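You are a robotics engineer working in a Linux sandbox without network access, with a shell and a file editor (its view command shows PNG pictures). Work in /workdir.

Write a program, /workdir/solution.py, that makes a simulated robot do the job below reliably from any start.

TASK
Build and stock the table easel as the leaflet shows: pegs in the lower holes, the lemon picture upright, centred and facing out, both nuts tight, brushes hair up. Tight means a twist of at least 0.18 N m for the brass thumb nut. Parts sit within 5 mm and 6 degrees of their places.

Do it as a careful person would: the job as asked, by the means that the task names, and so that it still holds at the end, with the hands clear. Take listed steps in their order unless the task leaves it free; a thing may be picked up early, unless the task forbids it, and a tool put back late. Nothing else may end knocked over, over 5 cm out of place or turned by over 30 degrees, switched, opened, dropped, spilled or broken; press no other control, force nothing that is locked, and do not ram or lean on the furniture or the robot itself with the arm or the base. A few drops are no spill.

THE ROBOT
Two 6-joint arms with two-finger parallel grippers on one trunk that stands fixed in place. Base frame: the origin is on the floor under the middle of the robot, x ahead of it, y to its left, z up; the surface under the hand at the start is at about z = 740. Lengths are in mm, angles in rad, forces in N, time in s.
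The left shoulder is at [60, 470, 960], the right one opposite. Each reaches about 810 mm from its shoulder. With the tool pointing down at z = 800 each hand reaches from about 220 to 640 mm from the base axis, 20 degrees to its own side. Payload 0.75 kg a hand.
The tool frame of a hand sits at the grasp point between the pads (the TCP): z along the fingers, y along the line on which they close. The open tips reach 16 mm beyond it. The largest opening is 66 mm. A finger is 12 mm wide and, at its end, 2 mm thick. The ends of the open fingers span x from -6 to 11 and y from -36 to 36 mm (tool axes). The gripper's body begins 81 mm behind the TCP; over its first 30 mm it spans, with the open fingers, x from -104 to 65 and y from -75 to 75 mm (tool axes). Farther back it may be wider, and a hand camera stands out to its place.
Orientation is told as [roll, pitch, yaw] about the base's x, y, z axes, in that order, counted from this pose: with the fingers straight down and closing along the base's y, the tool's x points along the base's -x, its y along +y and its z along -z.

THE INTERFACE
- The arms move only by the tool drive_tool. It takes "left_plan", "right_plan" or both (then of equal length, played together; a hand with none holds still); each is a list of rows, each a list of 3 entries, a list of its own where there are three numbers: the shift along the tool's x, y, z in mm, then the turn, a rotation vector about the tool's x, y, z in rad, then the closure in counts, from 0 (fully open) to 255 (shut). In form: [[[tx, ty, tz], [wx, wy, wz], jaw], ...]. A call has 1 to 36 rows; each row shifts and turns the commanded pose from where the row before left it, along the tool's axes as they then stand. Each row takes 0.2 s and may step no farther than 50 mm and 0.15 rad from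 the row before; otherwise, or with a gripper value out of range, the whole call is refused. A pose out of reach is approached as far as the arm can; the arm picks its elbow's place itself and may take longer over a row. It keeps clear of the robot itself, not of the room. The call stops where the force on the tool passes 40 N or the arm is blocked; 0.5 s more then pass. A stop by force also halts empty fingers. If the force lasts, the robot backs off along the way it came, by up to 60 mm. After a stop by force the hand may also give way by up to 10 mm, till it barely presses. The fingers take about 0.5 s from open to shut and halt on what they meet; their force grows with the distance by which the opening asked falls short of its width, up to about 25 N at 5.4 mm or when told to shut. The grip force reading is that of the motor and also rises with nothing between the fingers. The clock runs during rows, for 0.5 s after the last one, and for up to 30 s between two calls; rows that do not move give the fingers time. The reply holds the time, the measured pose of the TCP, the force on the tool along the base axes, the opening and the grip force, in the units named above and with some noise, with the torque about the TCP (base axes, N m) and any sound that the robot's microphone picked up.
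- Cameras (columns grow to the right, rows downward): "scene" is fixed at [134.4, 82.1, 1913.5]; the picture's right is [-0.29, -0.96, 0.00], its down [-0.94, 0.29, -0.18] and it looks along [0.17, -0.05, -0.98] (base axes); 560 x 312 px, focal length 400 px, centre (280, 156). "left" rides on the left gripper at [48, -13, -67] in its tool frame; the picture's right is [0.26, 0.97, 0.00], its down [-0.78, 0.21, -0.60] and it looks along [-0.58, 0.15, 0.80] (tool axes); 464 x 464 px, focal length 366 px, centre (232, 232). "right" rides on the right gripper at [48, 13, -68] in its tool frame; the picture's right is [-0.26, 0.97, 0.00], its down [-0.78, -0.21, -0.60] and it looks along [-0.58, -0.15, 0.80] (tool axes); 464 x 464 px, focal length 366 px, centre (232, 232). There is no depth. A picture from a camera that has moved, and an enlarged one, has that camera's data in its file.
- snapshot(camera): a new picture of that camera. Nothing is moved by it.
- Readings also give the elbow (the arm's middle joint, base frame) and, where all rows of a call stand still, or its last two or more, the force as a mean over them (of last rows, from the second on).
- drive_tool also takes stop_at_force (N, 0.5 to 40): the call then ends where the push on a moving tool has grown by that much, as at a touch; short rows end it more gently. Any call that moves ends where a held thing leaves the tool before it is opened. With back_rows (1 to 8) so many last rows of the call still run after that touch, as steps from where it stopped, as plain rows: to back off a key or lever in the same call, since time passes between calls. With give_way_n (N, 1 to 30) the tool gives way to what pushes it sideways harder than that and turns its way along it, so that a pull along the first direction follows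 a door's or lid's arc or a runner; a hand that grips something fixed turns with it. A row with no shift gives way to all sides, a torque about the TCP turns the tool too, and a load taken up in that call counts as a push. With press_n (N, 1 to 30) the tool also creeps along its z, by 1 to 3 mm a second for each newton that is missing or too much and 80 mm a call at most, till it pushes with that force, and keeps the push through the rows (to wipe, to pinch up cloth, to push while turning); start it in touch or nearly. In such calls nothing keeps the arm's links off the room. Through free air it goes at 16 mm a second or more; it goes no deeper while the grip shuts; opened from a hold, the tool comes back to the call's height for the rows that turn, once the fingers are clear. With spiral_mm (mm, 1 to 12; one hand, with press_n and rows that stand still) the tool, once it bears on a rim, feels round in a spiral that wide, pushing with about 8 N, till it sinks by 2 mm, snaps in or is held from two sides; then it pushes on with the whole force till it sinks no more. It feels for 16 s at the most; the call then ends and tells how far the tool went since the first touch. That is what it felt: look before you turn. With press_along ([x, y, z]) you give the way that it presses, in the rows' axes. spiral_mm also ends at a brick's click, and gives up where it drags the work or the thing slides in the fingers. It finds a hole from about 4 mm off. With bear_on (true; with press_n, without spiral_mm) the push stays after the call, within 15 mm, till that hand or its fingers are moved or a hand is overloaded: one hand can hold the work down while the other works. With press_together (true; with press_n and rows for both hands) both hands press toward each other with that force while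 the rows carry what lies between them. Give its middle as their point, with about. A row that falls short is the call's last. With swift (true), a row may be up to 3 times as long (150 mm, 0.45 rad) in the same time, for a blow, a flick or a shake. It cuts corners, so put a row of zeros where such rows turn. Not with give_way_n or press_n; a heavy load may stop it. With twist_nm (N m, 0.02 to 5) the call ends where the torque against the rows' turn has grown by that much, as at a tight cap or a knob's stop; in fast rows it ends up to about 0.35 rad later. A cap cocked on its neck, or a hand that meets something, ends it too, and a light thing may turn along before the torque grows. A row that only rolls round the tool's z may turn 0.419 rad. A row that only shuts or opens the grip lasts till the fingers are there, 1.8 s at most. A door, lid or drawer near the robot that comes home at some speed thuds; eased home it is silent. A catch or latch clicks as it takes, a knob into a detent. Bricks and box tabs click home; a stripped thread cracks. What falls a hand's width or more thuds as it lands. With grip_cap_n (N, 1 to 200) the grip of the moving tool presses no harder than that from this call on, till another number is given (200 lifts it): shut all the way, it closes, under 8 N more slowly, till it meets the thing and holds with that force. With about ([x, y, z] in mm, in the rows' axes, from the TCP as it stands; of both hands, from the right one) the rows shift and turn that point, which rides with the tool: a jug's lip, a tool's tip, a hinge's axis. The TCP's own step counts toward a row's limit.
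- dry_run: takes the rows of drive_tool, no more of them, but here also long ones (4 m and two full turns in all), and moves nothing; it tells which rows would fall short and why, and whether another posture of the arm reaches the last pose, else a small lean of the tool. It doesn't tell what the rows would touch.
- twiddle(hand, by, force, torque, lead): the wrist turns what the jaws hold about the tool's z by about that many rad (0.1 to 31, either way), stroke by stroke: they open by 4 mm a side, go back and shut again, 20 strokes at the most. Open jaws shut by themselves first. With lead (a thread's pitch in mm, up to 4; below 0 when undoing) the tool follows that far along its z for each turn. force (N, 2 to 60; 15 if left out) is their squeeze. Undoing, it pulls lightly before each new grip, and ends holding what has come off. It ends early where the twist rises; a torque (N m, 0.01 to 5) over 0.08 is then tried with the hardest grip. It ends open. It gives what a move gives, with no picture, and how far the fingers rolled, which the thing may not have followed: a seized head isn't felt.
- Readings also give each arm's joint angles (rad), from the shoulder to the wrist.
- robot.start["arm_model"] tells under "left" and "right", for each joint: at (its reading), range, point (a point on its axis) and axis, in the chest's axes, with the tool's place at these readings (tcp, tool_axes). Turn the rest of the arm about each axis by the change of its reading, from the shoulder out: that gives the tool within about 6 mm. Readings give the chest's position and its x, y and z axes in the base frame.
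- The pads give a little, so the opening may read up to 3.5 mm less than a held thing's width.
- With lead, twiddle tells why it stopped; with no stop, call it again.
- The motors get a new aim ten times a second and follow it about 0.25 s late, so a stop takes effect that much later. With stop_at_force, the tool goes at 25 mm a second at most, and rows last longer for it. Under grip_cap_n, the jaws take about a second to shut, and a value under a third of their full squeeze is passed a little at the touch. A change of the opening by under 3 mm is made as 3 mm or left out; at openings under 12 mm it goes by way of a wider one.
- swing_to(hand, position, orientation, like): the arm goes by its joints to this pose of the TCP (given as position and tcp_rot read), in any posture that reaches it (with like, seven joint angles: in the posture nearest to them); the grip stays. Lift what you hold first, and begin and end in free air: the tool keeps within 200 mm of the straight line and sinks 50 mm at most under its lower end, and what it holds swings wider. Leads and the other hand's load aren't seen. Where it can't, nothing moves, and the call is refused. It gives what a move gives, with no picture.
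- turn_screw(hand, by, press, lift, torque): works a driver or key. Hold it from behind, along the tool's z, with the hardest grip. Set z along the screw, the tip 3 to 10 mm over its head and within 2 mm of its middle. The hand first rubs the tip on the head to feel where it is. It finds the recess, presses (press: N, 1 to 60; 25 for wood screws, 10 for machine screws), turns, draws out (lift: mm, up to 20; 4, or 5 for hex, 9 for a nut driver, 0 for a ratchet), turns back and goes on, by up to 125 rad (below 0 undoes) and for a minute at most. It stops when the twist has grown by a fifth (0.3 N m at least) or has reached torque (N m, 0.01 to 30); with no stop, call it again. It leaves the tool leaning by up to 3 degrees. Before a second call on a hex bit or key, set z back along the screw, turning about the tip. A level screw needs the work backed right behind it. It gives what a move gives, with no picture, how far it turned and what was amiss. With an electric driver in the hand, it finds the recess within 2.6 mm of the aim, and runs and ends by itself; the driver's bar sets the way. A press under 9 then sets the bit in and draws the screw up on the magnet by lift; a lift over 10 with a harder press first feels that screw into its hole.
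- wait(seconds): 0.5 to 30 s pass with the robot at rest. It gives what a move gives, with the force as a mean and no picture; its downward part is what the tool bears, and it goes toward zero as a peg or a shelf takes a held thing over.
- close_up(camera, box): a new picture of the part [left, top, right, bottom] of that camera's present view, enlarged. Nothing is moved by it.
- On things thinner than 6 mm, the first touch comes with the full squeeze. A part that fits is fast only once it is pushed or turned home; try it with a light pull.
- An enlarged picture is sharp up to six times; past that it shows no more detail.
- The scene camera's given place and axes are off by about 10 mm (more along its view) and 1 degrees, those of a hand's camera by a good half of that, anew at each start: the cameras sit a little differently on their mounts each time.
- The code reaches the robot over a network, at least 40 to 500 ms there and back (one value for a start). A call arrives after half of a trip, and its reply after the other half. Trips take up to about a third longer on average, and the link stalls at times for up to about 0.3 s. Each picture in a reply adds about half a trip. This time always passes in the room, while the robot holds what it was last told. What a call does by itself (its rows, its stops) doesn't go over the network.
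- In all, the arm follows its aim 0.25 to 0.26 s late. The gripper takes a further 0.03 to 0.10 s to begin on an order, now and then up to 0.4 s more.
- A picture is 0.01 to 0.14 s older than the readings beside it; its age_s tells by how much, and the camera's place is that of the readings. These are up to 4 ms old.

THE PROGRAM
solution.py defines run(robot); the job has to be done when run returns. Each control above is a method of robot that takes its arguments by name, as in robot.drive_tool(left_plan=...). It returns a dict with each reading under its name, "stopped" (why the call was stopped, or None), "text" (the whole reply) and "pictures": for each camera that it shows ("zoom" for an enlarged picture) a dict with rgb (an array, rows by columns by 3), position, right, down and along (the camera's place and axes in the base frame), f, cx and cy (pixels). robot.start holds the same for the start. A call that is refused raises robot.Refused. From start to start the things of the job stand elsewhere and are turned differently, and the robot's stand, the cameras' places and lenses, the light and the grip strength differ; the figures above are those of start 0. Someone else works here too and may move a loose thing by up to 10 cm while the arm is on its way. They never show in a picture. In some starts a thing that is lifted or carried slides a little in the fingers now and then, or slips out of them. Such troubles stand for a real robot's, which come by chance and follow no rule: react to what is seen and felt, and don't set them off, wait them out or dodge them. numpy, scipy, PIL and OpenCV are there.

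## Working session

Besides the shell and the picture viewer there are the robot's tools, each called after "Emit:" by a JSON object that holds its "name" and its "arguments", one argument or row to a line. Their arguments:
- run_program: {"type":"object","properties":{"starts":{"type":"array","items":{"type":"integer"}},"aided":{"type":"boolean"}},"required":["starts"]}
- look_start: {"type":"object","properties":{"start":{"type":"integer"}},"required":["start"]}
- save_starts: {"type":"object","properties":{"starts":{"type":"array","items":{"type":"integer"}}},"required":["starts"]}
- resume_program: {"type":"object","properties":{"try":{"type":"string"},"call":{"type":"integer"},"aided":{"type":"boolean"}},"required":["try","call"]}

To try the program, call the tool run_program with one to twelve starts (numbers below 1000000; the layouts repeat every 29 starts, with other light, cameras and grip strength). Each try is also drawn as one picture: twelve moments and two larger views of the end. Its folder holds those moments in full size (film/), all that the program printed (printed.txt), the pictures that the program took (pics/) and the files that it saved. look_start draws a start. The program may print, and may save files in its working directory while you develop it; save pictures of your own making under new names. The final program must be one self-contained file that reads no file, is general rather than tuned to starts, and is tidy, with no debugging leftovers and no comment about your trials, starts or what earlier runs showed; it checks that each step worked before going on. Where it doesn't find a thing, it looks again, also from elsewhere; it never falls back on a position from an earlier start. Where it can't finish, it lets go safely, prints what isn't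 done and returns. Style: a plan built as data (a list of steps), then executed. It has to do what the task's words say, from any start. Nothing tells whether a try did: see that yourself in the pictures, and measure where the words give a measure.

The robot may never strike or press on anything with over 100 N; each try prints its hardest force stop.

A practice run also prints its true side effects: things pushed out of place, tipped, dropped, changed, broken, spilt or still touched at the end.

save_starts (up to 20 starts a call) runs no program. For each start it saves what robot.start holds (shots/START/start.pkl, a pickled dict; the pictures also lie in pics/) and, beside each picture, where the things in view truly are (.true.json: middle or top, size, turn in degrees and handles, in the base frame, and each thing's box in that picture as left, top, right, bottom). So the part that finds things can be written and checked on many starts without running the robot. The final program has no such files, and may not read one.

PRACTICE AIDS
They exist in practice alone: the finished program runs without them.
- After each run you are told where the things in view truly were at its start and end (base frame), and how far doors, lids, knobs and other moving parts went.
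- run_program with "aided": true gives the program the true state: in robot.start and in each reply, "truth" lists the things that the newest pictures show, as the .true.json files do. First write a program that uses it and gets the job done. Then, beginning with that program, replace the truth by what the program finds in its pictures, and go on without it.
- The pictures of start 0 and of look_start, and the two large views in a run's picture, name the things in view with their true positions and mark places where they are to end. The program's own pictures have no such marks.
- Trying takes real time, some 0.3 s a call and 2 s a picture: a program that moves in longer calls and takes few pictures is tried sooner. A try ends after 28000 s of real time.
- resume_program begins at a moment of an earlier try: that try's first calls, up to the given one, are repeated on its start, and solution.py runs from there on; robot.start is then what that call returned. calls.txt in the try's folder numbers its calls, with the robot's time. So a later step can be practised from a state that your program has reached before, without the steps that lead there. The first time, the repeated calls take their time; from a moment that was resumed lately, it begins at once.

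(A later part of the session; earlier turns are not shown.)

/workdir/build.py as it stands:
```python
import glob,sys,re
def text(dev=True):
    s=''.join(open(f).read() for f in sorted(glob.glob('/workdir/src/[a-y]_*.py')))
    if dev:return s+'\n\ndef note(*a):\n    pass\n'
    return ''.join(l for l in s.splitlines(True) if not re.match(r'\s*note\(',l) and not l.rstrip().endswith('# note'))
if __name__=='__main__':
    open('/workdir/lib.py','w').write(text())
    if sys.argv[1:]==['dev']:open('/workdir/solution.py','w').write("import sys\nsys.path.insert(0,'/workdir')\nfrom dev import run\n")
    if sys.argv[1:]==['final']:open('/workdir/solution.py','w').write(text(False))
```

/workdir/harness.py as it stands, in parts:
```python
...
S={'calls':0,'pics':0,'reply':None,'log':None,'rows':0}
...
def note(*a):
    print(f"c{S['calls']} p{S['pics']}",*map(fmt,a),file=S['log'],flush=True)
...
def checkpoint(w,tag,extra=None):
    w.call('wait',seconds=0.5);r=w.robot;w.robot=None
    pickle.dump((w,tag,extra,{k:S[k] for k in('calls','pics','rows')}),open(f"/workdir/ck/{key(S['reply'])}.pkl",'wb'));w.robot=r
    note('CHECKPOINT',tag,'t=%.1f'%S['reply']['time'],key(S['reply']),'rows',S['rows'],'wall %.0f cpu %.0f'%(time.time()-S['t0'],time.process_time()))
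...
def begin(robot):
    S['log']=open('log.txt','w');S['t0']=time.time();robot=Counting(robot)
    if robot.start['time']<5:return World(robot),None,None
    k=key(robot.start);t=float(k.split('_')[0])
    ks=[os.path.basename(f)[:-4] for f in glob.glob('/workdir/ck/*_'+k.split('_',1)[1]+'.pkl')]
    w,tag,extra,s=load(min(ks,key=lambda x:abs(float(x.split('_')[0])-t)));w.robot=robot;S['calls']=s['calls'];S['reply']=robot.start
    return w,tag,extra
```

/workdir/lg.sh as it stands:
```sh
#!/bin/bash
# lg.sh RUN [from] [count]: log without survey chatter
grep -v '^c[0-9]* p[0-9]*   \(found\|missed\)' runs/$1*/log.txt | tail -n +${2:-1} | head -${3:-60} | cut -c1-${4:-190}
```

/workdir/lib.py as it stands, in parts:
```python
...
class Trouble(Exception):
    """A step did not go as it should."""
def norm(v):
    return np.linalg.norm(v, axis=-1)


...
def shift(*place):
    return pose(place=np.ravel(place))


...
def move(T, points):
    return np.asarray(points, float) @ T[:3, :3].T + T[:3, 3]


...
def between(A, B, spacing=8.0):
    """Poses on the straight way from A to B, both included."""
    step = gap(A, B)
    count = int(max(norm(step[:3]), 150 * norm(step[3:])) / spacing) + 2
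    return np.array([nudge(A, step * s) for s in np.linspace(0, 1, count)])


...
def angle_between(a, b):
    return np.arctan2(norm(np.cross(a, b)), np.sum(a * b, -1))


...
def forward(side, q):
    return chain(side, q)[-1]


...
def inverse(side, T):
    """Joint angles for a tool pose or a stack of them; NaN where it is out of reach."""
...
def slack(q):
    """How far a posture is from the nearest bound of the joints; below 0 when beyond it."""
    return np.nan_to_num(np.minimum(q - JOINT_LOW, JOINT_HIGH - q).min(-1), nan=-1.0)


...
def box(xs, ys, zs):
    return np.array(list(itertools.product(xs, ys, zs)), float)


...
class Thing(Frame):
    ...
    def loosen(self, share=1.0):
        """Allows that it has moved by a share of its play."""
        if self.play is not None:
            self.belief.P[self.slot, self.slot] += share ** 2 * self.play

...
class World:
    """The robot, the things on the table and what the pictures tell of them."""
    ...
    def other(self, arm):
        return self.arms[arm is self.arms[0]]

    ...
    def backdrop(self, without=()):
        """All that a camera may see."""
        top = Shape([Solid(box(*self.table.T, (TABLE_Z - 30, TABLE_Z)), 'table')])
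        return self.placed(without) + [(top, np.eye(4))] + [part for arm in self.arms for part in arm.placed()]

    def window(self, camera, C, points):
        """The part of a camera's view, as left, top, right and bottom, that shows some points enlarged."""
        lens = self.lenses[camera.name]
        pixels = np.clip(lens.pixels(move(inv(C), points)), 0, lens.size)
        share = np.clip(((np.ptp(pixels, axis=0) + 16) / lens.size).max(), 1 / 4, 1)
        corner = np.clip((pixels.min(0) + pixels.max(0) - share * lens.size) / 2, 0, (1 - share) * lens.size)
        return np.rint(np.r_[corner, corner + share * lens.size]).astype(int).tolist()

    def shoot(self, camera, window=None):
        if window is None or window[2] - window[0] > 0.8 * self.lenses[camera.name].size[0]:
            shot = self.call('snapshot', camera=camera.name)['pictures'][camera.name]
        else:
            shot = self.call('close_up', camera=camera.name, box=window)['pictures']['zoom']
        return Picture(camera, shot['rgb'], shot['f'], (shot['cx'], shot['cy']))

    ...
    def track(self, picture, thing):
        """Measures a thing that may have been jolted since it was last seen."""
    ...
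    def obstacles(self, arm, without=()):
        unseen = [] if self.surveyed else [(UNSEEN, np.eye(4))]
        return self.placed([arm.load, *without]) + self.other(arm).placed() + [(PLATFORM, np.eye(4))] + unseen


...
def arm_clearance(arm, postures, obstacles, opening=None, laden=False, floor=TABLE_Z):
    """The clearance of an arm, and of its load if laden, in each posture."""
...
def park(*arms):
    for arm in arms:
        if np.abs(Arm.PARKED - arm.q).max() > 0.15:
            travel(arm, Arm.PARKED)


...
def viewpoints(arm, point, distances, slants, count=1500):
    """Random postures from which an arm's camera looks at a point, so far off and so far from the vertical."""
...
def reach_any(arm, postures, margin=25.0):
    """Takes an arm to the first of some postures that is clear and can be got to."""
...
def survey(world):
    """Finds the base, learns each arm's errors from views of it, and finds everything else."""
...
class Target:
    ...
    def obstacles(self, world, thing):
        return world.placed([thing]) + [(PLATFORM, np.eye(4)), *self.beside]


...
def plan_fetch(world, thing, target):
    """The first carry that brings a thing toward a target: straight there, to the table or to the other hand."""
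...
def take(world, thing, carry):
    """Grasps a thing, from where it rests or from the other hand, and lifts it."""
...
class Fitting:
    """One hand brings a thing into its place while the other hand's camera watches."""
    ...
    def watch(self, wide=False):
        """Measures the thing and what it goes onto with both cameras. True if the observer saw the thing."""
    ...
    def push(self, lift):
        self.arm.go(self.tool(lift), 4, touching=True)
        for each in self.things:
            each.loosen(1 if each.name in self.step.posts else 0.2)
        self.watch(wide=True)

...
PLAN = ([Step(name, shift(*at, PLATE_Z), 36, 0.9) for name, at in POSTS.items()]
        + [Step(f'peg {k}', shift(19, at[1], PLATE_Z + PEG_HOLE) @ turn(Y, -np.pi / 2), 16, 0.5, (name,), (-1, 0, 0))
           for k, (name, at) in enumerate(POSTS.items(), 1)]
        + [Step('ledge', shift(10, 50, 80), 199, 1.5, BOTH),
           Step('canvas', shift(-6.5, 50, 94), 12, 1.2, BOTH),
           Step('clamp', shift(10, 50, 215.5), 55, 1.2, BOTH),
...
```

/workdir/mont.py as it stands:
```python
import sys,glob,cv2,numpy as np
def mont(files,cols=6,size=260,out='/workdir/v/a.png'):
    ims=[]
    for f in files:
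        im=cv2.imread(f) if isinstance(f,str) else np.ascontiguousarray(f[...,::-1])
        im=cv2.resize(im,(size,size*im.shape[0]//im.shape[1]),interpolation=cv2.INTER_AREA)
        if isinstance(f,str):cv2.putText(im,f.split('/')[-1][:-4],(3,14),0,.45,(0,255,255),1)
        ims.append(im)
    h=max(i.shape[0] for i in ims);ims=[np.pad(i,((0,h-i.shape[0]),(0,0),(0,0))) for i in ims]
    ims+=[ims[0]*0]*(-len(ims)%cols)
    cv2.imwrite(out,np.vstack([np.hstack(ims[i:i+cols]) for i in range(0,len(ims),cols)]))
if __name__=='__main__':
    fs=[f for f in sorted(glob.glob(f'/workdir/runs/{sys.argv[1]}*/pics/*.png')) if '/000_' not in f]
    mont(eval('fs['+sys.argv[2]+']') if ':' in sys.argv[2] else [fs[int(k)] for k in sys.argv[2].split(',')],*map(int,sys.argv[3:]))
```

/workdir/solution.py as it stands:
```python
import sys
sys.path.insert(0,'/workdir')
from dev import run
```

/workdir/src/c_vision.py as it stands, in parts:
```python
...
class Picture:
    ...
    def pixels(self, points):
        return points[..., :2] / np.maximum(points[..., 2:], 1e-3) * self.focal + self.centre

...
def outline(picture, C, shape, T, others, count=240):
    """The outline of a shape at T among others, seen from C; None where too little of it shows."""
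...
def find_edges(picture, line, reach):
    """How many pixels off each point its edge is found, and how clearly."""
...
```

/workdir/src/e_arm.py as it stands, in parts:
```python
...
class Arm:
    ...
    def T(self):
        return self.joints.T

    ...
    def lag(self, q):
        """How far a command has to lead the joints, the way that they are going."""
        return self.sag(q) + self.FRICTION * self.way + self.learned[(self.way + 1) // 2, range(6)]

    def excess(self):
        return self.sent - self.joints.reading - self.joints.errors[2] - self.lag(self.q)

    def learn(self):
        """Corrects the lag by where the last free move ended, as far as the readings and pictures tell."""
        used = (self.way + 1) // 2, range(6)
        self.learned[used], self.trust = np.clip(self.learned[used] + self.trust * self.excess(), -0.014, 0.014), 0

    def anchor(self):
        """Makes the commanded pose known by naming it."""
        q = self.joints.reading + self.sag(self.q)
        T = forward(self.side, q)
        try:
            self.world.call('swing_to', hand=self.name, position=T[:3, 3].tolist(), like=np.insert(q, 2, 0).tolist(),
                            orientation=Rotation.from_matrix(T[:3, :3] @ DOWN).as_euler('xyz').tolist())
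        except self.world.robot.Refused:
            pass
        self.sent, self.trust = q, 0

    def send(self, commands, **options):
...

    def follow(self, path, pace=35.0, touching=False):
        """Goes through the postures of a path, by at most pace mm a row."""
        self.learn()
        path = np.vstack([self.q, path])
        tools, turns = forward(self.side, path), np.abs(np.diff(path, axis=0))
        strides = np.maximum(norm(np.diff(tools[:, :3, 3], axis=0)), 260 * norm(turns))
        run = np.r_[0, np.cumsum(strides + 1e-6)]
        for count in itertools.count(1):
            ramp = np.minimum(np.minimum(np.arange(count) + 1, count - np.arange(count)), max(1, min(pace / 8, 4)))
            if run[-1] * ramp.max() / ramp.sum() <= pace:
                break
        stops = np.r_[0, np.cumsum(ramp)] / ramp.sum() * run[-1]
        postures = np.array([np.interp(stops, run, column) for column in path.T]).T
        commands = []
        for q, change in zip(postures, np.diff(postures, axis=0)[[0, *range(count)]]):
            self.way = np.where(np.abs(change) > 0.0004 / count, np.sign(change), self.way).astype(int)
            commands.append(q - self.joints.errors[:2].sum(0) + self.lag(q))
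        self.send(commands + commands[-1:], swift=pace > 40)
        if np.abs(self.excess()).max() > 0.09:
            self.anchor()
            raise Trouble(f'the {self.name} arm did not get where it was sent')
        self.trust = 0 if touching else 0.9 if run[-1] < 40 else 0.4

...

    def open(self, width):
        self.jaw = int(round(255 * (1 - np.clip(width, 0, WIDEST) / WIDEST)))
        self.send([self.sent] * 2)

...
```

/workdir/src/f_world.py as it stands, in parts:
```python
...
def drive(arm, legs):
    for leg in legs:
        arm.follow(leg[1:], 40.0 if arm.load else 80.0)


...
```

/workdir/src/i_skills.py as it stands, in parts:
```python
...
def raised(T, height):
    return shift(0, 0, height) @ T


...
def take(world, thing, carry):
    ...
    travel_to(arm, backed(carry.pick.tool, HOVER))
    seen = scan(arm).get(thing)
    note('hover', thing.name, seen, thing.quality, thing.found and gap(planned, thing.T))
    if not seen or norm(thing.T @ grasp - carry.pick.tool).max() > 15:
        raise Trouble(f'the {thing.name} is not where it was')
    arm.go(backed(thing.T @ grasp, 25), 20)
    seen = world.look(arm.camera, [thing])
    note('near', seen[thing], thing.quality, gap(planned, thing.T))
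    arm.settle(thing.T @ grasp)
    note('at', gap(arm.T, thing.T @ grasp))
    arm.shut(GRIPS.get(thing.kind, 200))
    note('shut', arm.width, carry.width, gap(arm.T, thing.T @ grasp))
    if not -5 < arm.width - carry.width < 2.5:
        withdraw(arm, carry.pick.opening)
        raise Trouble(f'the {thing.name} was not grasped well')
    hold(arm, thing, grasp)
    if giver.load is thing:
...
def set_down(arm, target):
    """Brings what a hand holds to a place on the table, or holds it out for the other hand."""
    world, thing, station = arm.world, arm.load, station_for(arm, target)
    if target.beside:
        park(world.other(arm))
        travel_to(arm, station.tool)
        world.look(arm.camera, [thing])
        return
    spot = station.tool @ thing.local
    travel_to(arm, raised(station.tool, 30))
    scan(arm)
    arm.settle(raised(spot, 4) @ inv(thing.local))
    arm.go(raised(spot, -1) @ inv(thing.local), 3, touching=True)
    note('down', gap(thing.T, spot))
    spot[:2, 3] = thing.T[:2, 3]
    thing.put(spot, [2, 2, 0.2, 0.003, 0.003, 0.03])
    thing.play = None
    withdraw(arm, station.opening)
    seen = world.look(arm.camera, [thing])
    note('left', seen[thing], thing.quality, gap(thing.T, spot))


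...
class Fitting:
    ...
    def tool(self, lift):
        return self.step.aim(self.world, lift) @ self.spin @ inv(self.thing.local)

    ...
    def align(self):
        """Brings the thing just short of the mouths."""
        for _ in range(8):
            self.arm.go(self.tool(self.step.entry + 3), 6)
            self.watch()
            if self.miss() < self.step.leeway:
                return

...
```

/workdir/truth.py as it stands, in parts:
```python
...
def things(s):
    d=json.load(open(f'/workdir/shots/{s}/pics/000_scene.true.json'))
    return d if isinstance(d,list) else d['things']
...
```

View /workdir/v/a.png

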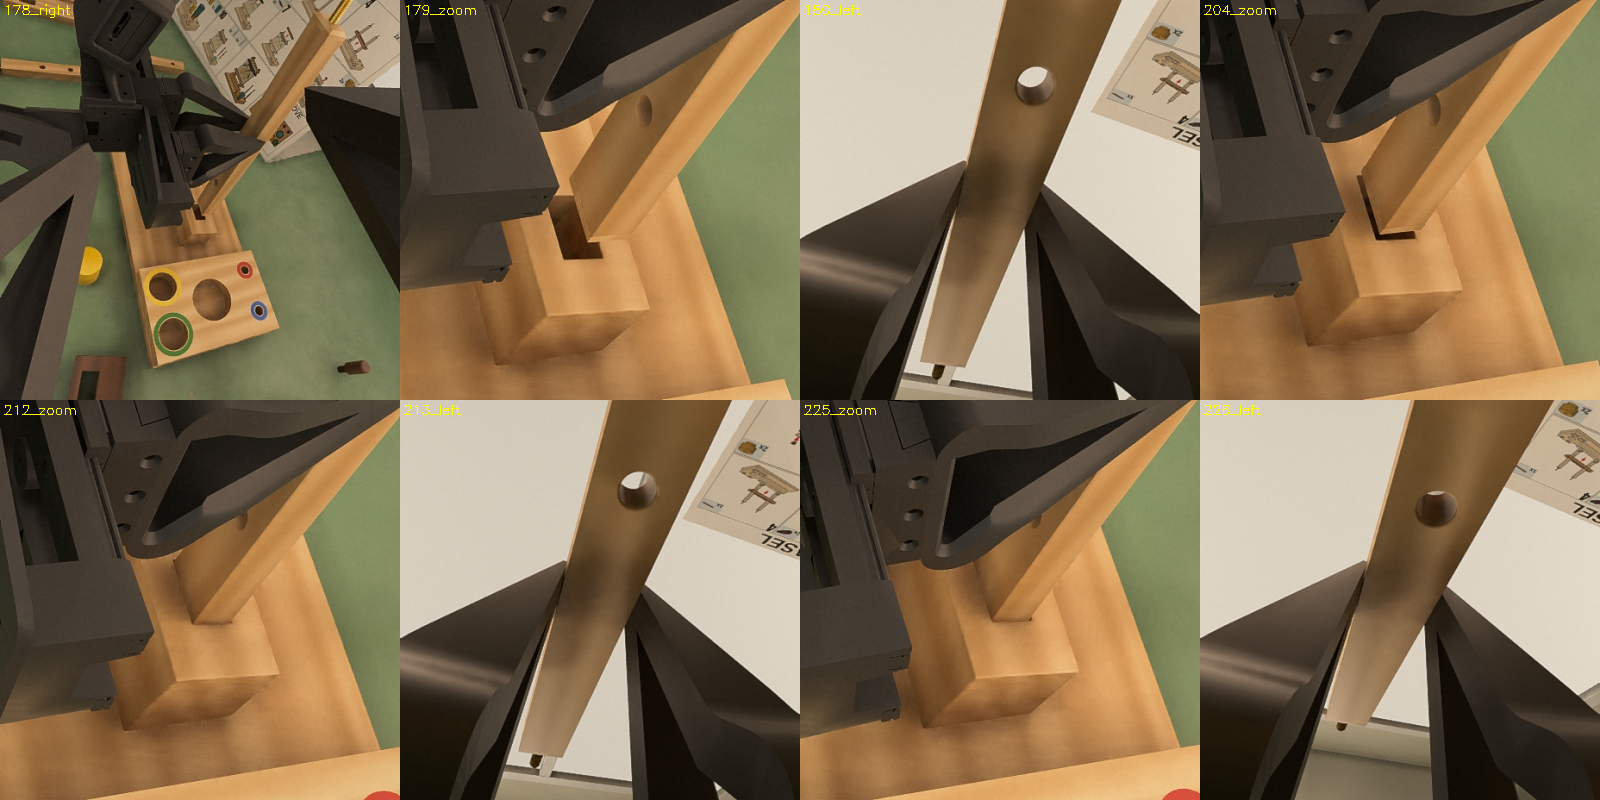

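```bash
cd /workdir; python3 - <<'EOF'
def sub(f,a,b):
    s=open(f).read();assert s.count(a)==1,(f,a,s.count(a));open(f,'w').write(s.replace(a,b))
f='/workdir/src/e_arm.py'
s=open(f).read()
a=s.index('    def learn(self):');b=s.index('    def anchor(self):')
s=s[:a]+'''    def learn(self):
        """Corrects the lag by where the last free move ended, as far as the readings and pictures tell."""
        used = (self.way + 1) // 2, range(6)
        self.learned[used], self.trust = np.clip(self.learned[used] + self.trust * self.excess(), -0.016, 0.016), 0

'''+s[b:]
a=s.index('    def follow(self');b=s.index('    def open(self')
s=s[:a]+'''    def commands(self, path, pace):
        """Those that lead through the postures of a path by at most pace mm a row, and how far each joint runs last."""
        tools, turns = forward(self.side, path), np.abs(np.diff(path, axis=0))
        strides = np.maximum(norm(np.diff(tools[:, :3, 3], axis=0)), 260 * norm(turns))
        run = np.r_[0, np.cumsum(strides + 1e-6)]
        for count in itertools.count(1):
            ramp = np.minimum(np.minimum(np.arange(count) + 1, count - np.arange(count)), max(1, min(pace / 8, 4)))
            if run[-1] * ramp.max() / ramp.sum() <= pace:
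                break
        stops = np.r_[0, np.cumsum(ramp)] / ramp.sum() * run[-1]
        postures = np.array([np.interp(stops, run, column) for column in path.T]).T
        commands, turning = [], postures[0]
        for q, coming in zip(postures, np.vstack([postures[1:], postures[-1]])):
            farthest = postures[np.argmax(np.abs(postures - q), 0), range(6)] if not commands else coming
            back = (self.way * (coming - q) < 0) & (self.way * (farthest - turning) < -0.0015)
            self.way, turning = np.where(back, -self.way, self.way), np.where(back | (self.way * (q - turning) > 0), q, turning)
            commands.append(q - self.joints.errors[:2].sum(0) + self.lag(q))
        return commands + commands[-1:]

    def follow(self, *legs, pace=35.0, touching=False):
        self.learn()
        commands, start = [], self.q
        for leg in legs:
            path = np.vstack([start, leg])
            commands, start = commands + self.commands(path, pace), path[-1]
        self.send(commands, swift=pace > 40)
        if np.abs(self.excess()).max() > 0.09:
            self.anchor()
            raise Trouble(f'the {self.name} arm did not get where it was sent')
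        self.trust = (0.4 if pace > 25 else 1) * (self.way * (path[-1] - path[0]) > 0.005) * (not touching)

    def straight(self, start, T):
        path = inverse(self.side, between(start, T))
        if slack(path).min() < -0.09 or np.abs(np.diff(np.vstack([self.q, path]), axis=0)).max() > 0.5:
            raise Trouble(f'the {self.name} arm cannot go straight there')
        return path

    def go(self, T, pace=12.0, touching=False):
        """Takes the tool to a pose in a straight line."""
        self.follow(self.straight(self.T, T)[1:], pace=pace, touching=touching)

    def run_up(self, T, back):
        """Comes to a pose from a little way back, so that all joints have taken up their slack for going on."""
        path = self.straight(shift(back) @ T, T)
        run = path[-1] - path[0]
        way = np.where(np.abs(run) > 0.0005, np.sign(run), self.way)
        self.follow([path[-1] - way * np.maximum(way * run, 0.008)], path[-1:], pace=5)

    def off_by(self, T):
        step = gap(self.T, T)
        return max(norm(step[:3]), 80 * norm(step[3:]))

    def settle(self, T, back, within=1.3):
        """Goes to a pose and tries again, from a little way back, until the readings agree."""
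        self.go(T)
        for _ in range(3):
            if self.off_by(T) > within:
                self.run_up(T, back)

'''+s[b:]
open(f,'w').write(s)
sub('/workdir/src/f_world.py',"arm.follow(leg[1:], 40.0 if arm.load else 80.0)","arm.follow(leg[1:], pace=40.0 if arm.load else 80.0)")
f='/workdir/src/i_skills.py'
sub(f,"arm.settle(thing.T @ grasp)","arm.settle(thing.T @ grasp, -6 * arm.T[:3, 2])")
sub(f,"arm.settle(raised(spot, 4) @ inv(thing.local))","arm.settle(raised(spot, 4) @ inv(thing.local), 6 * Z)")
sub(f,"self.arm.go(self.tool(self.step.entry + 3), 6)","self.arm.run_up(self.tool(self.step.entry + 3), 8 * self.step.way(self.world))")
EOF
```

```text
(no output)
```

```bash
cd /workdir; python3 - <<'EOF'
f='/workdir/src/e_arm.py'
s=open(f).read()
a=s.index('        commands, turning = [], postures[0]');b=s.index('            commands.append(q - self.joints')
s=s[:a]+'''        commands = []
        for k, q in enumerate(postures):
            ahead = postures[k:] - q
            change = ahead[(np.abs(ahead) > 0.0015).argmax(0), range(6)]
            self.way = np.where(change != 0, np.sign(change), self.way).astype(int)
'''+s[b:]
s=s.replace("by at most pace mm a row, and how far each joint runs last.","by at most pace mm a row.")
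open(f,'w').write(s)
EOF
cat >> harness.py <<'EOF'
def overlay(w,picture,things,name):
    im=np.ascontiguousarray(picture.rgb[...,::-1]).copy()
    for t in things:
        if not t.found:continue
        line=outline(picture,picture.camera.T,t.shape,t.T,w.backdrop([t]))
        if line is None:continue
        e,c=find_edges(picture,line,3)
        for p,ee,cc in zip(line.pixels[::2],e[::2],c[::2]):
            cv2.circle(im,tuple(np.rint(p*8).astype(int)),7,(0,255,0) if cc>.3 and abs(ee)<2*line.grain else (255,0,0) if cc>.3 else (0,0,255),-1,cv2.LINE_AA,3)
    os.makedirs('ov',exist_ok=True);cv2.imwrite(f'ov_{name}.jpg',im)
def look(w,camera,things,points=None):
    picture=w.shoot(camera,None if points is None else w.window(camera,camera.T,points))
    r={t:w.track(picture,t) for t in things if t.found};overlay(w,picture,things,'%04d'%S['calls']);return r
if not os.environ.get('NOOV'):World.look=look
def force(arm):
    r=S['reply'];return np.array(r[arm.name+'_force']),arm.excess()*1000
EOF
cat > ov.py <<'EOF'
import sys,glob
from mont import mont
fs=sorted(glob.glob(f'/workdir/runs/{sys.argv[1]}*/ov_*.jpg'))
num=lambda f:int(f[-8:-4]);a=sys.argv[2]
if ':' in a:
    lo,hi,*st=map(int,a.split(':'));fs=[f for f in fs if lo<=num(f)<=hi][::st[0] if st else 1]
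else:fs=[min(fs,key=lambda f:abs(num(f)-int(k))) for k in a.split(',')]
mont(fs,*map(int,sys.argv[3:]))
EOF
cat > dev.py <<'EOF'
from harness import *
def run(robot):
    w,tag,f=begin(robot)
    try:
        if tag is None:survey(w);tag=0;checkpoint(w,0)
        for a in w.arms:a.trust=0
        step=PLAN[0];thing=w[step.thing]
        if f is None:
            target=step.target(w);c=plan_fetch(w,thing,target)
            take(w,thing,c)
            f=Fitting(step,c.arm);f.begin();checkpoint(w,0,f)
        for k in range(6):
            f.arm.run_up(f.tool(39),8*Z);f.watch();note(force(f.arm),f.arm.way,f.arm.learned[(f.arm.way+1)//2,range(6)]*1000)
        checkpoint(w,0,f)
        for l in (33,30,26):
            f.push(l);note(force(f.arm))
        checkpoint(w,0,f)
        f.arm.open(25);f.thing.loosen(3);f.watch(wide=True);f.watch(wide=True)
    except Exception as e:
        note(traceback.format_exc());print('FAILED',repr(e))
EOF
python3 build.py dev; grep -n "^8[3-5] " runs/016_start12/calls.txt;  grep -n "^12[5-7] " runs/016_start4/calls.txt; grep CHECK runs/016_start5/log.txt
```

```text
83:83 217.6 s snapshot
84:84 219.5 s wait
85:85 222.9 s drive_tool
125:125 315.4 s snapshot
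126:126 317.1 s wait
127:127 320.4 s drive_tool
c60 p26 CHECKPOINT 0 t=152.0 152.0_-0.93_0.56 rows 323 wall 153 cpu 52
```

Emit:
{"name": "resume_program", "arguments": {
  "try": "016_start4",
  "call": 126
}}

```text
start 4: the program ran to its end; ended at 382 s after 57 calls; force stops 0; side effects: none; picture: runs/017_start4/film.png
truly, at the start (base frame, mm): easel upright middle [433.0, 320.0, 747.0], turned -92.0 degrees; easel upright middle [436.0, 370.0, 747.0], turned -91.0 degrees; canvas ledge middle [417.0, 532.0, 750.0], turned 167.0 degrees; small lemon canvas middle [578.0, -238.0, 811.0], turned -85.0 degrees; canvas clamp middle [364.0, -142.0, 750.0], turned 73.0 degrees; easel head rail middle [514.0, 421.0, 747.0], turned -6.0 degrees; teal water cup middle [364.0, -309.0, 768.0], turned 74.0 degrees; little yellow pot middle [387.0, 42.0, 760.0], turned 170.0 degrees; little green pot middle [268.0, -161.0, 760.0], turned -36.0 degrees; short red brush middle [488.0, -291.0, 819.0], turned -86.0 degrees; short blue brush middle [485.0, -251.0, 819.0], turned -86.0 degrees; brass thumb nut middle [291.0, 61.0, 748.0], turned 170.0 degrees; brass thumb nut middle [469.0, -400.0, 748.0], turned 95.0 degrees; peg holder middle [484.0, -231.0, 752.0], turned -86.0 degrees; canvas holder middle [578.0, -238.0, 752.0], turned -85.0 degrees; easel base middle [514.0, 100.0, 767.0], turned -90.0 degrees
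truly, at the end (base frame, mm): easel upright middle [525.0, 80.0, 916.0], turned -90.0 degrees; easel upright middle [436.0, 370.0, 747.0], turned -91.0 degrees; canvas ledge middle [417.0, 532.0, 750.0], turned 167.0 degrees; small lemon canvas middle [578.0, -238.0, 811.0], turned -85.0 degrees; canvas clamp middle [364.0, -142.0, 750.0], turned 73.0 degrees; easel head rail middle [514.0, 421.0, 747.0], turned -6.0 degrees; teal water cup middle [364.0, -309.0, 768.0], turned 74.0 degrees; little yellow pot middle [387.0, 42.0, 760.0], turned 170.0 degrees; little green pot middle [268.0, -161.0, 760.0], turned -36.0 degrees; short red brush middle [488.0, -291.0, 819.0], turned -86.0 degrees; short blue brush middle [485.0, -251.0, 819.0], turned -86.0 degrees; brass thumb nut middle [291.0, 61.0, 748.0], turned 170.0 degrees; brass thumb nut middle [469.0, -400.0, 748.0], turned 95.0 degrees; easel base middle [514.0, 100.0, 767.0], turned -90.0 degrees; peg holder middle [484.0, -231.0, 752.0], turned -86.0 degrees; canvas holder middle [578.0, -238.0, 752.0], turned -85.0 degrees
```

```bash
cd /workdir; ./lg.sh 017 1 60; python3 ov.py 017 146,147,150,165,181,183 3 464
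```

```text
c130 p1 hover upright 1 True 0.91 (0.01 -0.08 -0.16 0.00 -0.00 0.00)
c132 p2 near True 0.95 (0.03 -0.07 -0.14 0.00 -0.00 0.00)
c133 p2 at (-0.97 0.24 0.42 -0.00 0.00 -0.00)
c134 p2 shut 20.90 22.00 (-1.21 0.15 0.05 -0.00 0.00 -0.00)
c136 p3 held True 0.99 20.90 (-1.27 -0.06 -0.95 -0.01 0.01 -0.01)
c139 p4 views 30 (0.68 0.69 0.81 0.85)
c143 p7 watch lift 51.8 miss 2.59 (0.36 -2.57 0.00 -0.39 -0.26 -0.33) [[0.82 0.68] [0.85 0.10] [0.79 -]]
c144 p7 CHECKPOINT 0 t=348.3 348.3_1.02_1.01 rows 92 wall 43 cpu 2
c147 p9 watch lift 39.6 miss 1.05 (0.20 1.03 0.00 -0.17 -0.10 -0.09) [[0.63 0.27] [0.77 -]]
c147 p9 [(-2.10 4.20 2.60) (1.43 4.37 -6.69 4.98 -1.17 -8.18)] (1 1 -1 -1 1 1) (-1.76 -2.71 0.22 1.20 -1.66 -3.53)
c150 p11 watch lift 39.5 miss 1.82 (1.81 -0.17 0.00 0.23 0.13 0.13) [[0.78 0.19] [0.79 -]]
c150 p11 [(-1.60 3.40 1.20) (2.12 -2.55 9.87 -4.27 6.05 11.80)] (1 1 -1 -1 1 1) (-0.33 1.66 -6.47 6.18 -2.82 -11.71)
c153 p13 watch lift 38.3 miss 1.53 (-1.15 1.01 0.00 0.14 0.17 0.02) [[0.72 0.28] [0.79 -]]
c153 p13 [(-2.30 4.30 1.90) (-0.76 2.06 -4.66 -2.43 0.45 1.22)] (1 1 -1 -1 1 1) (1.78 -0.89 3.40 1.91 3.22 0.09)
c156 p15 watch lift 38.7 miss 0.68 (0.30 0.61 0.00 -0.02 -0.29 0.15) [[0.78 0.29] [0.83 -]]
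c156 p15 [(-2.30 4.30 1.90) (-0.88 -2.94 0.37 -0.87 -8.38 -2.11)] (1 1 -1 -1 1 1) (1.02 1.16 -1.26 -0.52 3.67 1.31)
c159 p17 watch lift 41.0 miss 0.58 (-0.11 -0.57 0.00 0.08 -0.02 -0.10) [[0.61 0.34] [0.77 -]]
c159 p17 [(-1.60 4.50 2.10) (-0.35 4.47 -0.98 1.19 3.37 3.92)] (1 1 -1 -1 1 1) (0.14 -1.78 -0.89 -1.39 -4.71 -0.79)
c162 p19 watch lift 38.4 miss 0.46 (0.45 -0.09 0.00 -0.21 -0.08 -0.00) [[0.80 0.38] [0.81 -]]
c162 p19 [(-1.90 4.50 1.70) (0.70 -0.93 -2.53 4.44 0.18 -8.54)] (1 1 -1 -1 1 1) (-0.21 2.70 -1.87 -0.21 -1.34 3.13)
c163 p19 CHECKPOINT 0 t=368.7 368.7_1.02_1.01 rows 140 wall 82 cpu 3
c167 p22 watch lift 34.3 miss 0.78 (0.29 -0.72 0.00 -0.40 0.05 0.35) [[0.89 0.77] [0.52 0.26] [0.82 -]]
c167 p22 [(-2.20 4.40 1.70) (0.42 1.44 3.95 -5.71 -1.21 -0.25)]
c171 p25 watch lift 33.6 miss 0.88 (0.88 -0.00 0.00 -0.17 -0.52 0.20) [[0.84 0.75] [0.56 0.34] [0.84 -]]
c171 p25 [(2.00 -1.50 3.90) (-0.39 5.92 -3.41 3.59 -5.81 -2.14)]
c175 p28 watch lift 30.0 miss 2.71 (2.56 0.89 -0.00 0.09 -0.75 0.32) [[0.93 0.75] [0.95 0.29] [0.83 -]]
c175 p28 [(-3.60 4.80 3.60) (-0.68 3.34 1.04 0.43 -9.19 1.98)]
c176 p28 CHECKPOINT 0 t=378.5 378.5_1.02_1.01 rows 152 wall 108 cpu 4
c180 p31 watch lift 28.1 miss 2.34 (2.19 0.82 0.00 0.08 0.07 1.17) [[0.91 0.76] [0.95 0.30] [0.82 -]]
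c183 p34 watch lift 28.1 miss 2.42 (2.25 0.89 -0.00 0.07 0.10 1.10) [[0.84 0.76] [0.96 0.29] [0.83 -]]
```

View /workdir/v/a.png

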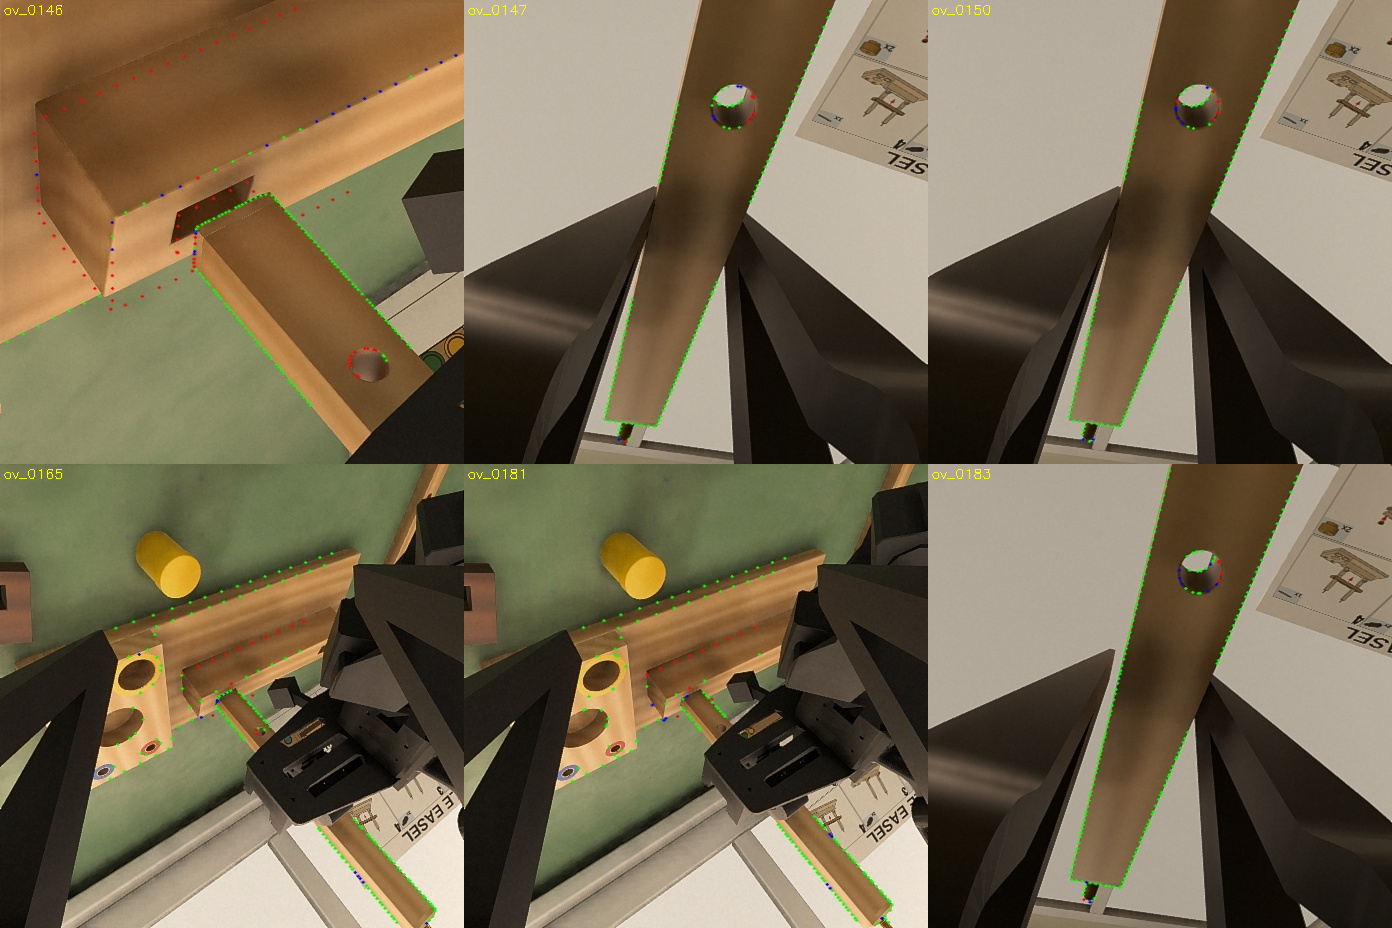

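```bash
cd /workdir; python3 - <<'EOF'
import glob
from mont import mont
a=sorted(glob.glob('runs/017_start4/pics/*zoom.png'));b=sorted(glob.glob('runs/016_start12/pics/*zoom.png'));c=sorted(glob.glob('runs/016_start5/pics/*zoom.png'))
mont([a[0],b[0],c[0]],3,560)
EOF
cat geofit.py | head -50
```

```text
import pickle,sys
from vis import *
from PIL import Image
np.set_printoptions(precision=2,suppress=True,linewidth=200)
G=dict(pl=12,bx0=-10,bx1=26,by0=-50,by1=150,bz=54,sx=8,sy1=120,sy2=-20,sw=11.5,st=7.5,ty=-75,tz=36,rx=56,ry=-100,by=-150,hr=5.5,ri=6.5,ro=10.5,cx=1.5,cy=-125,cr=23.5,px=-52,yy=-100,gy=-150,pr=15.7,pi=17,po=21,
 ul=235,uc=2,uc2=2,uh1=55,uh2=95,uhr=4.3,usr=3,uw=11,ut=7,
 lt=12,lx0=-36,lx1=16,lw=6,hw=12.5,ht=8.5,lz=21,rr=3.7,rh=70,lh=70,
 kx0=-33,kx1=16,kz0=8,kw=12.5,kt=8.5,ka=45,kb=45,kax=10,kbx=-27,kax1=16,kbx0=-33,
 gs=4,gz=14,gr=7,gc=1.5,nr=12.7,nz=16,nt=12,nh=3.2,nz0=0.1,
 pr0=15,pz=28,pr1=16,cr0=22,cr1=25,cw=23)
def shapes(g):
    g=type('g',(),g);S={}
    ring=lambda at,ri,ro,col:Solid(lathe([(g.tz,ro),(g.tz+.1,ro)],at),col,[lathe([(g.tz-.02,ri),(g.tz+.12,ri)],at)])
    well=lambda at,r:lathe([(g.pl+3,r),(g.tz,r)],at)
    S['base']=[Solid(box((-75,75),(-175,175),(0,g.pl)),WOOD),
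      Solid(box((g.bx0,g.bx1),(g.by0,g.by1),(g.pl,g.bz)),WOOD,[box((g.sx-g.st,g.sx+g.st),(y-g.sw,y+g.sw),(g.pl+1,g.bz)) for y in(g.sy1,g.sy2)]),
      Solid(box((-75,75),(-175,g.ty),(g.pl,g.tz)),WOOD,[well((g.rx,g.ry),g.hr),well((g.rx,g.by),g.hr),well((g.cx,g.cy),g.cr),well((g.px,g.yy),g.pr),well((g.px,g.gy),g.pr)]),
      ring((g.rx,g.ry),g.ri,g.ro,RED),ring((g.rx,g.by),g.ri,g.ro,BLUE),ring((g.px,g.yy),g.pi,g.po,YELLOW),ring((g.px,g.gy),g.pi,g.po,GREEN)]
    bore=lambda z:lathe([(-g.ut,g.uhr),(g.ut,g.uhr)],(z,0),24)[:,::-1]
    S['upright']=[Solid(np.vstack([box((-g.ut,g.ut),(-g.uw,g.uw),(g.uc2,g.ul-g.uc2)),box((-g.ut+g.uc,g.ut-g.uc),(-g.uw+g.uc,g.uw-g.uc),(0,g.ul))]),WOOD,[bore(g.uh1),bore(g.uh2)]),Solid(lathe([(g.ul,g.usr),(261,g.usr)],n=16),BRASS)]
    S['ledge']=[Solid(box((g.lx0,g.lx1),(-105,105),(0,g.lt)),WOOD,[box((-g.ht,g.ht),(y-g.hw,y+g.hw),(0,g.lt)) for y in(-g.lh,g.lh)]),Solid(box((g.lx0,g.lx0+g.lw),(-105,105),(g.lt,g.lz)),WOOD)]
    S['rail']=[Solid(box((-12,12),(-92,92),(0,14)),WOOD,[lathe([(0,g.rr),(14,g.rr)],(0,y),24) for y in(-g.rh,g.rh)])]
    S['clamp']=[Solid(box((g.kx0,g.kx1),(-95,95),(g.kz0,20)),DARK,[box((-g.kt,g.kt),(y-g.kw,y+g.kw),(g.kz0,20)) for y in(-70,70)]),Solid(box((g.kax,g.kax1),(-g.ka,g.ka),(0,g.kz0)),DARK),Solid(box((g.kbx0,g.kbx),(-g.kb,g.kb),(0,g.kz0)),DARK)]
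    S['peg']=[Solid(lathe([(0,g.gs),(g.gz,g.gs)]),DARK),Solid(lathe([(g.gz,g.gr-1),(g.gz+g.gc,g.gr),(46-g.gc,g.gr),(46,g.gr-1)]),DARK)]
    S['nut']=[Solid(lathe([(g.nz0,g.nr),(g.nz-1,g.nr),(g.nz,g.nt)]),BRASS,[lathe([(0,g.nh),(g.nz,g.nh)])])]
    for n,c in(('green',GREEN),('yellow',YELLOW)):S[n]=[Solid(lathe([(0,g.pr0),(g.pz,g.pr0)]),c),Solid(lathe([(g.pz,g.pr1),(40,g.pr1)]),c)]
    S['cup']=[Solid(lathe([(0,g.cr0),(56,g.cr1)]),TEAL,[lathe([(3,g.cr0-2),(56,g.cw)])])]
    return S
def verts(solids): return np.vstack([p.V for s in solids for p in [s]+s.holes])
def on(x,y,yaw,off=(0,0,0)): return pose(rz(np.radians(yaw)),(x,y,740))@pose(np.eye(3),off)
lying=pose(ry(np.pi/2),(-130.5,0,7))
def fingers(h):
    return [Solid(np.array([[-8,s*31,18],[13,s*31,18],[-8,s*39,18],[13,s*39,18],[-32,s*30,-70],[32,s*30,-70],[-32,s*60,-70],[32,s*60,-70]]),BLACK,edges=False) for s in(1,-1)]
bodies=[['base',on(464,50,0)],['upright',on(400,275,0)@lying],['upright',on(408,334,2)@lying],['ledge',on(369,493,119,(10,0,0))],['rail',on(394,390,90)],['clamp',on(360,-188,92,(8.5,0,0))],
 ['peg',on(596,-169,0)],['peg',on(471,-458,0)],['nut',on(249,67,0)],['nut',on(299,-487,0)],['green',on(300,-276,0)],['yellow',on(317,138,0)],['cup',on(292,-23,0)]]
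table=([Solid(box((200,800),(-600,700),(720,740)),TABLE,edges=False)],np.eye(4))
def shift_search(pic,C,placed,idx,R):
    SS=[outline(pic,C,*placed[k],placed,200) for k in idx];SS=[S for S in SS if S is not None]
    if not SS:return C
    S={k:np.concatenate([s[k] for s in SS]) for k in('uv','n','step')}
    sc=np.minimum(responses(pic,S,int(R*1.5)+2)[0],0.06);sc=cv2.GaussianBlur(sc,(0,1),2.5)
    g=np.arange(-R,R+1,2);D=np.array([(a,b) for a in g for b in g])
    tot=sc[np.arange(len(sc))[None],np.rint(D@S['n'].T).astype(int)+int(R*1.5)+2].sum(1);d=D[tot.argmax()]
    return nudge(C,np.r_[0,0,0,d[1]/pic.f,-d[0]/pic.f,0])
if __name__=='__main__':
    L=pickle.load(open('runs/005_start0/geo0.pkl','rb'))
    from dev import camX
    cams=[[Picture(l[3]) for l in L[:5]]]+[[Picture(L[i][3]),Picture(L[i+1][3])] for i in range(5,len(L),2)]
    hands=[None]+[L[i][0] for i in range(5,len(L),2)]
    Cs=[c[0].told.copy() for c in cams];names=list(G);g0=dict(G)
```

View /workdir/v/a.png

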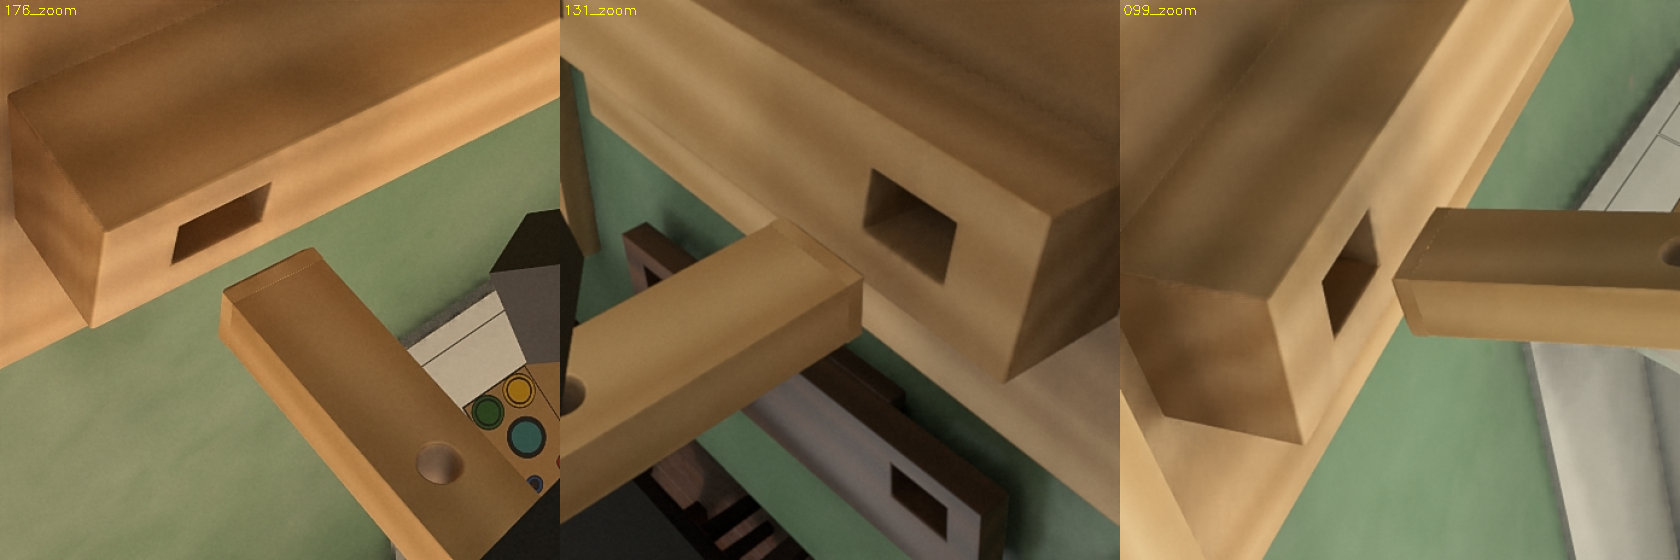

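```bash
cd /workdir; cat > dev.py <<'EOF'
from harness import *
def run(robot):
    w,tag,f=begin(robot)
    for a in w.arms:a.trust=0
    D=[]
    spots={'base':[(10,-20,45),(10,120,45),(-52,-125,35),(50,-125,35),(-60,160,10)],'upright 1':[(0,0,20),(0,0,75),(0,0,240)],'ledge':[(-10,70,10),(-10,-70,10)],'clamp':[(-8,70,12),(-8,-70,12),(-8,0,10)],'rail':[(0,70,7),(0,-70,7)],
      'peg 1':[(0,0,23)],'nut 1':[(0,0,8)],'yellow pot':[(0,0,20)],'cup':[(0,0,28)],'canvas':[(0,60,10),(0,70,110)],'red brush':[(0,0,40),(0,0,120)]}
    try:
      for name,pts in spots.items():
        t=w[name];mid=move(t.T,np.mean(pts,0));used=[]
        for k in range(9 if name=='base' else 5):
            arm=w.arms[k%2] if name=='base' else w.arms[int(mid[1]<0)]
            park(w.other(arm))
            P=viewpoints(arm,mid,(230,330) if t.shape.radius>60 else (140,220),(0.1,1.35),12000)[:400]
            P=P[arm_clearance(arm,P,w.obstacles(arm))>22]
            d=(forward(arm.side,P)@arm.camera.local)[:,:3,2]
            sc=np.min([angle_between(d,u) for u in used],0) if used else d[:,2]
            if not reach_any(arm,P[np.argsort(-sc)],20):continue
            used.append(arm.camera.T[:3,2])
            pic=w.shoot(arm.camera);pics=[pic]
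            for th in w.things.values():w.track(pic,th)
            for p in pts:pics.append(w.shoot(arm.camera,w.window(arm.camera,arm.camera.T,move(t.T,p)+box(*[(-22,22)]*3))))
            D.append(dict(name=name,C=arm.camera.T,T={n:x.T for n,x in w.things.items()},arms=[(a.side,a.q,a.width) for a in w.arms],pics=[(p.rgb,p.focal,p.centre+.5) for p in pics]))
    except Exception as e:
        note(traceback.format_exc());print('FAILED',repr(e))
    pickle.dump(D,open('geo.pkl','wb'))
EOF
```

```text
(no output)
```

Emit:
{"name": "resume_program", "arguments": {
  "try": "016_start4",
  "call": 126
}}

```text
start 4: the program ran to its end; ended at 707 s after 286 calls; force stops 0; side effects: none; picture: runs/018_start4/film.png
truly, at the start (base frame, mm): easel upright middle [433.0, 320.0, 747.0], turned -92.0 degrees; easel upright middle [436.0, 370.0, 747.0], turned -91.0 degrees; canvas ledge middle [417.0, 532.0, 750.0], turned 167.0 degrees; small lemon canvas middle [578.0, -238.0, 811.0], turned -85.0 degrees; canvas clamp middle [364.0, -142.0, 750.0], turned 73.0 degrees; easel head rail middle [514.0, 421.0, 747.0], turned -6.0 degrees; teal water cup middle [364.0, -309.0, 768.0], turned 74.0 degrees; little yellow pot middle [387.0, 42.0, 760.0], turned 170.0 degrees; little green pot middle [268.0, -161.0, 760.0], turned -36.0 degrees; short red brush middle [488.0, -291.0, 819.0], turned -86.0 degrees; short blue brush middle [485.0, -251.0, 819.0], turned -86.0 degrees; brass thumb nut middle [291.0, 61.0, 748.0], turned 170.0 degrees; brass thumb nut middle [469.0, -400.0, 748.0], turned 95.0 degrees; peg holder middle [484.0, -231.0, 752.0], turned -86.0 degrees; canvas holder middle [578.0, -238.0, 752.0], turned -85.0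 degrees; easel base middle [514.0, 100.0, 767.0], turned -90.0 degrees
truly, at the end (base frame, mm): easel upright middle [433.0, 320.0, 747.0], turned -92.0 degrees; easel upright middle [436.0, 370.0, 747.0], turned -91.0 degrees; ledge peg middle [678.0, -141.0, 763.0], turned 45.0 degrees; canvas ledge middle [417.0, 532.0, 750.0], turned 167.0 degrees; small lemon canvas middle [578.0, -238.0, 811.0], turned -85.0 degrees; canvas clamp middle [364.0, -142.0, 750.0], turned 73.0 degrees; easel head rail middle [514.0, 421.0, 747.0], turned -6.0 degrees; teal water cup middle [364.0, -309.0, 768.0], turned 74.0 degrees; little yellow pot middle [387.0, 42.0, 760.0], turned 170.0 degrees; little green pot middle [268.0, -161.0, 760.0], turned -36.0 degrees; short red brush middle [488.0, -291.0, 819.0], turned -86.0 degrees; short blue brush middle [485.0, -251.0, 819.0], turned -86.0 degrees; brass thumb nut middle [291.0, 61.0, 748.0], turned 170.0 degrees; brass thumb nut middle [469.0, -400.0, 748.0], turned 95.0 degrees; peg holder middle [484.0, -231.0, 752.0], turned -86.0 degrees; canvas holder middle [578.0, -238.0, 752.0], turned -85.0 degrees
```

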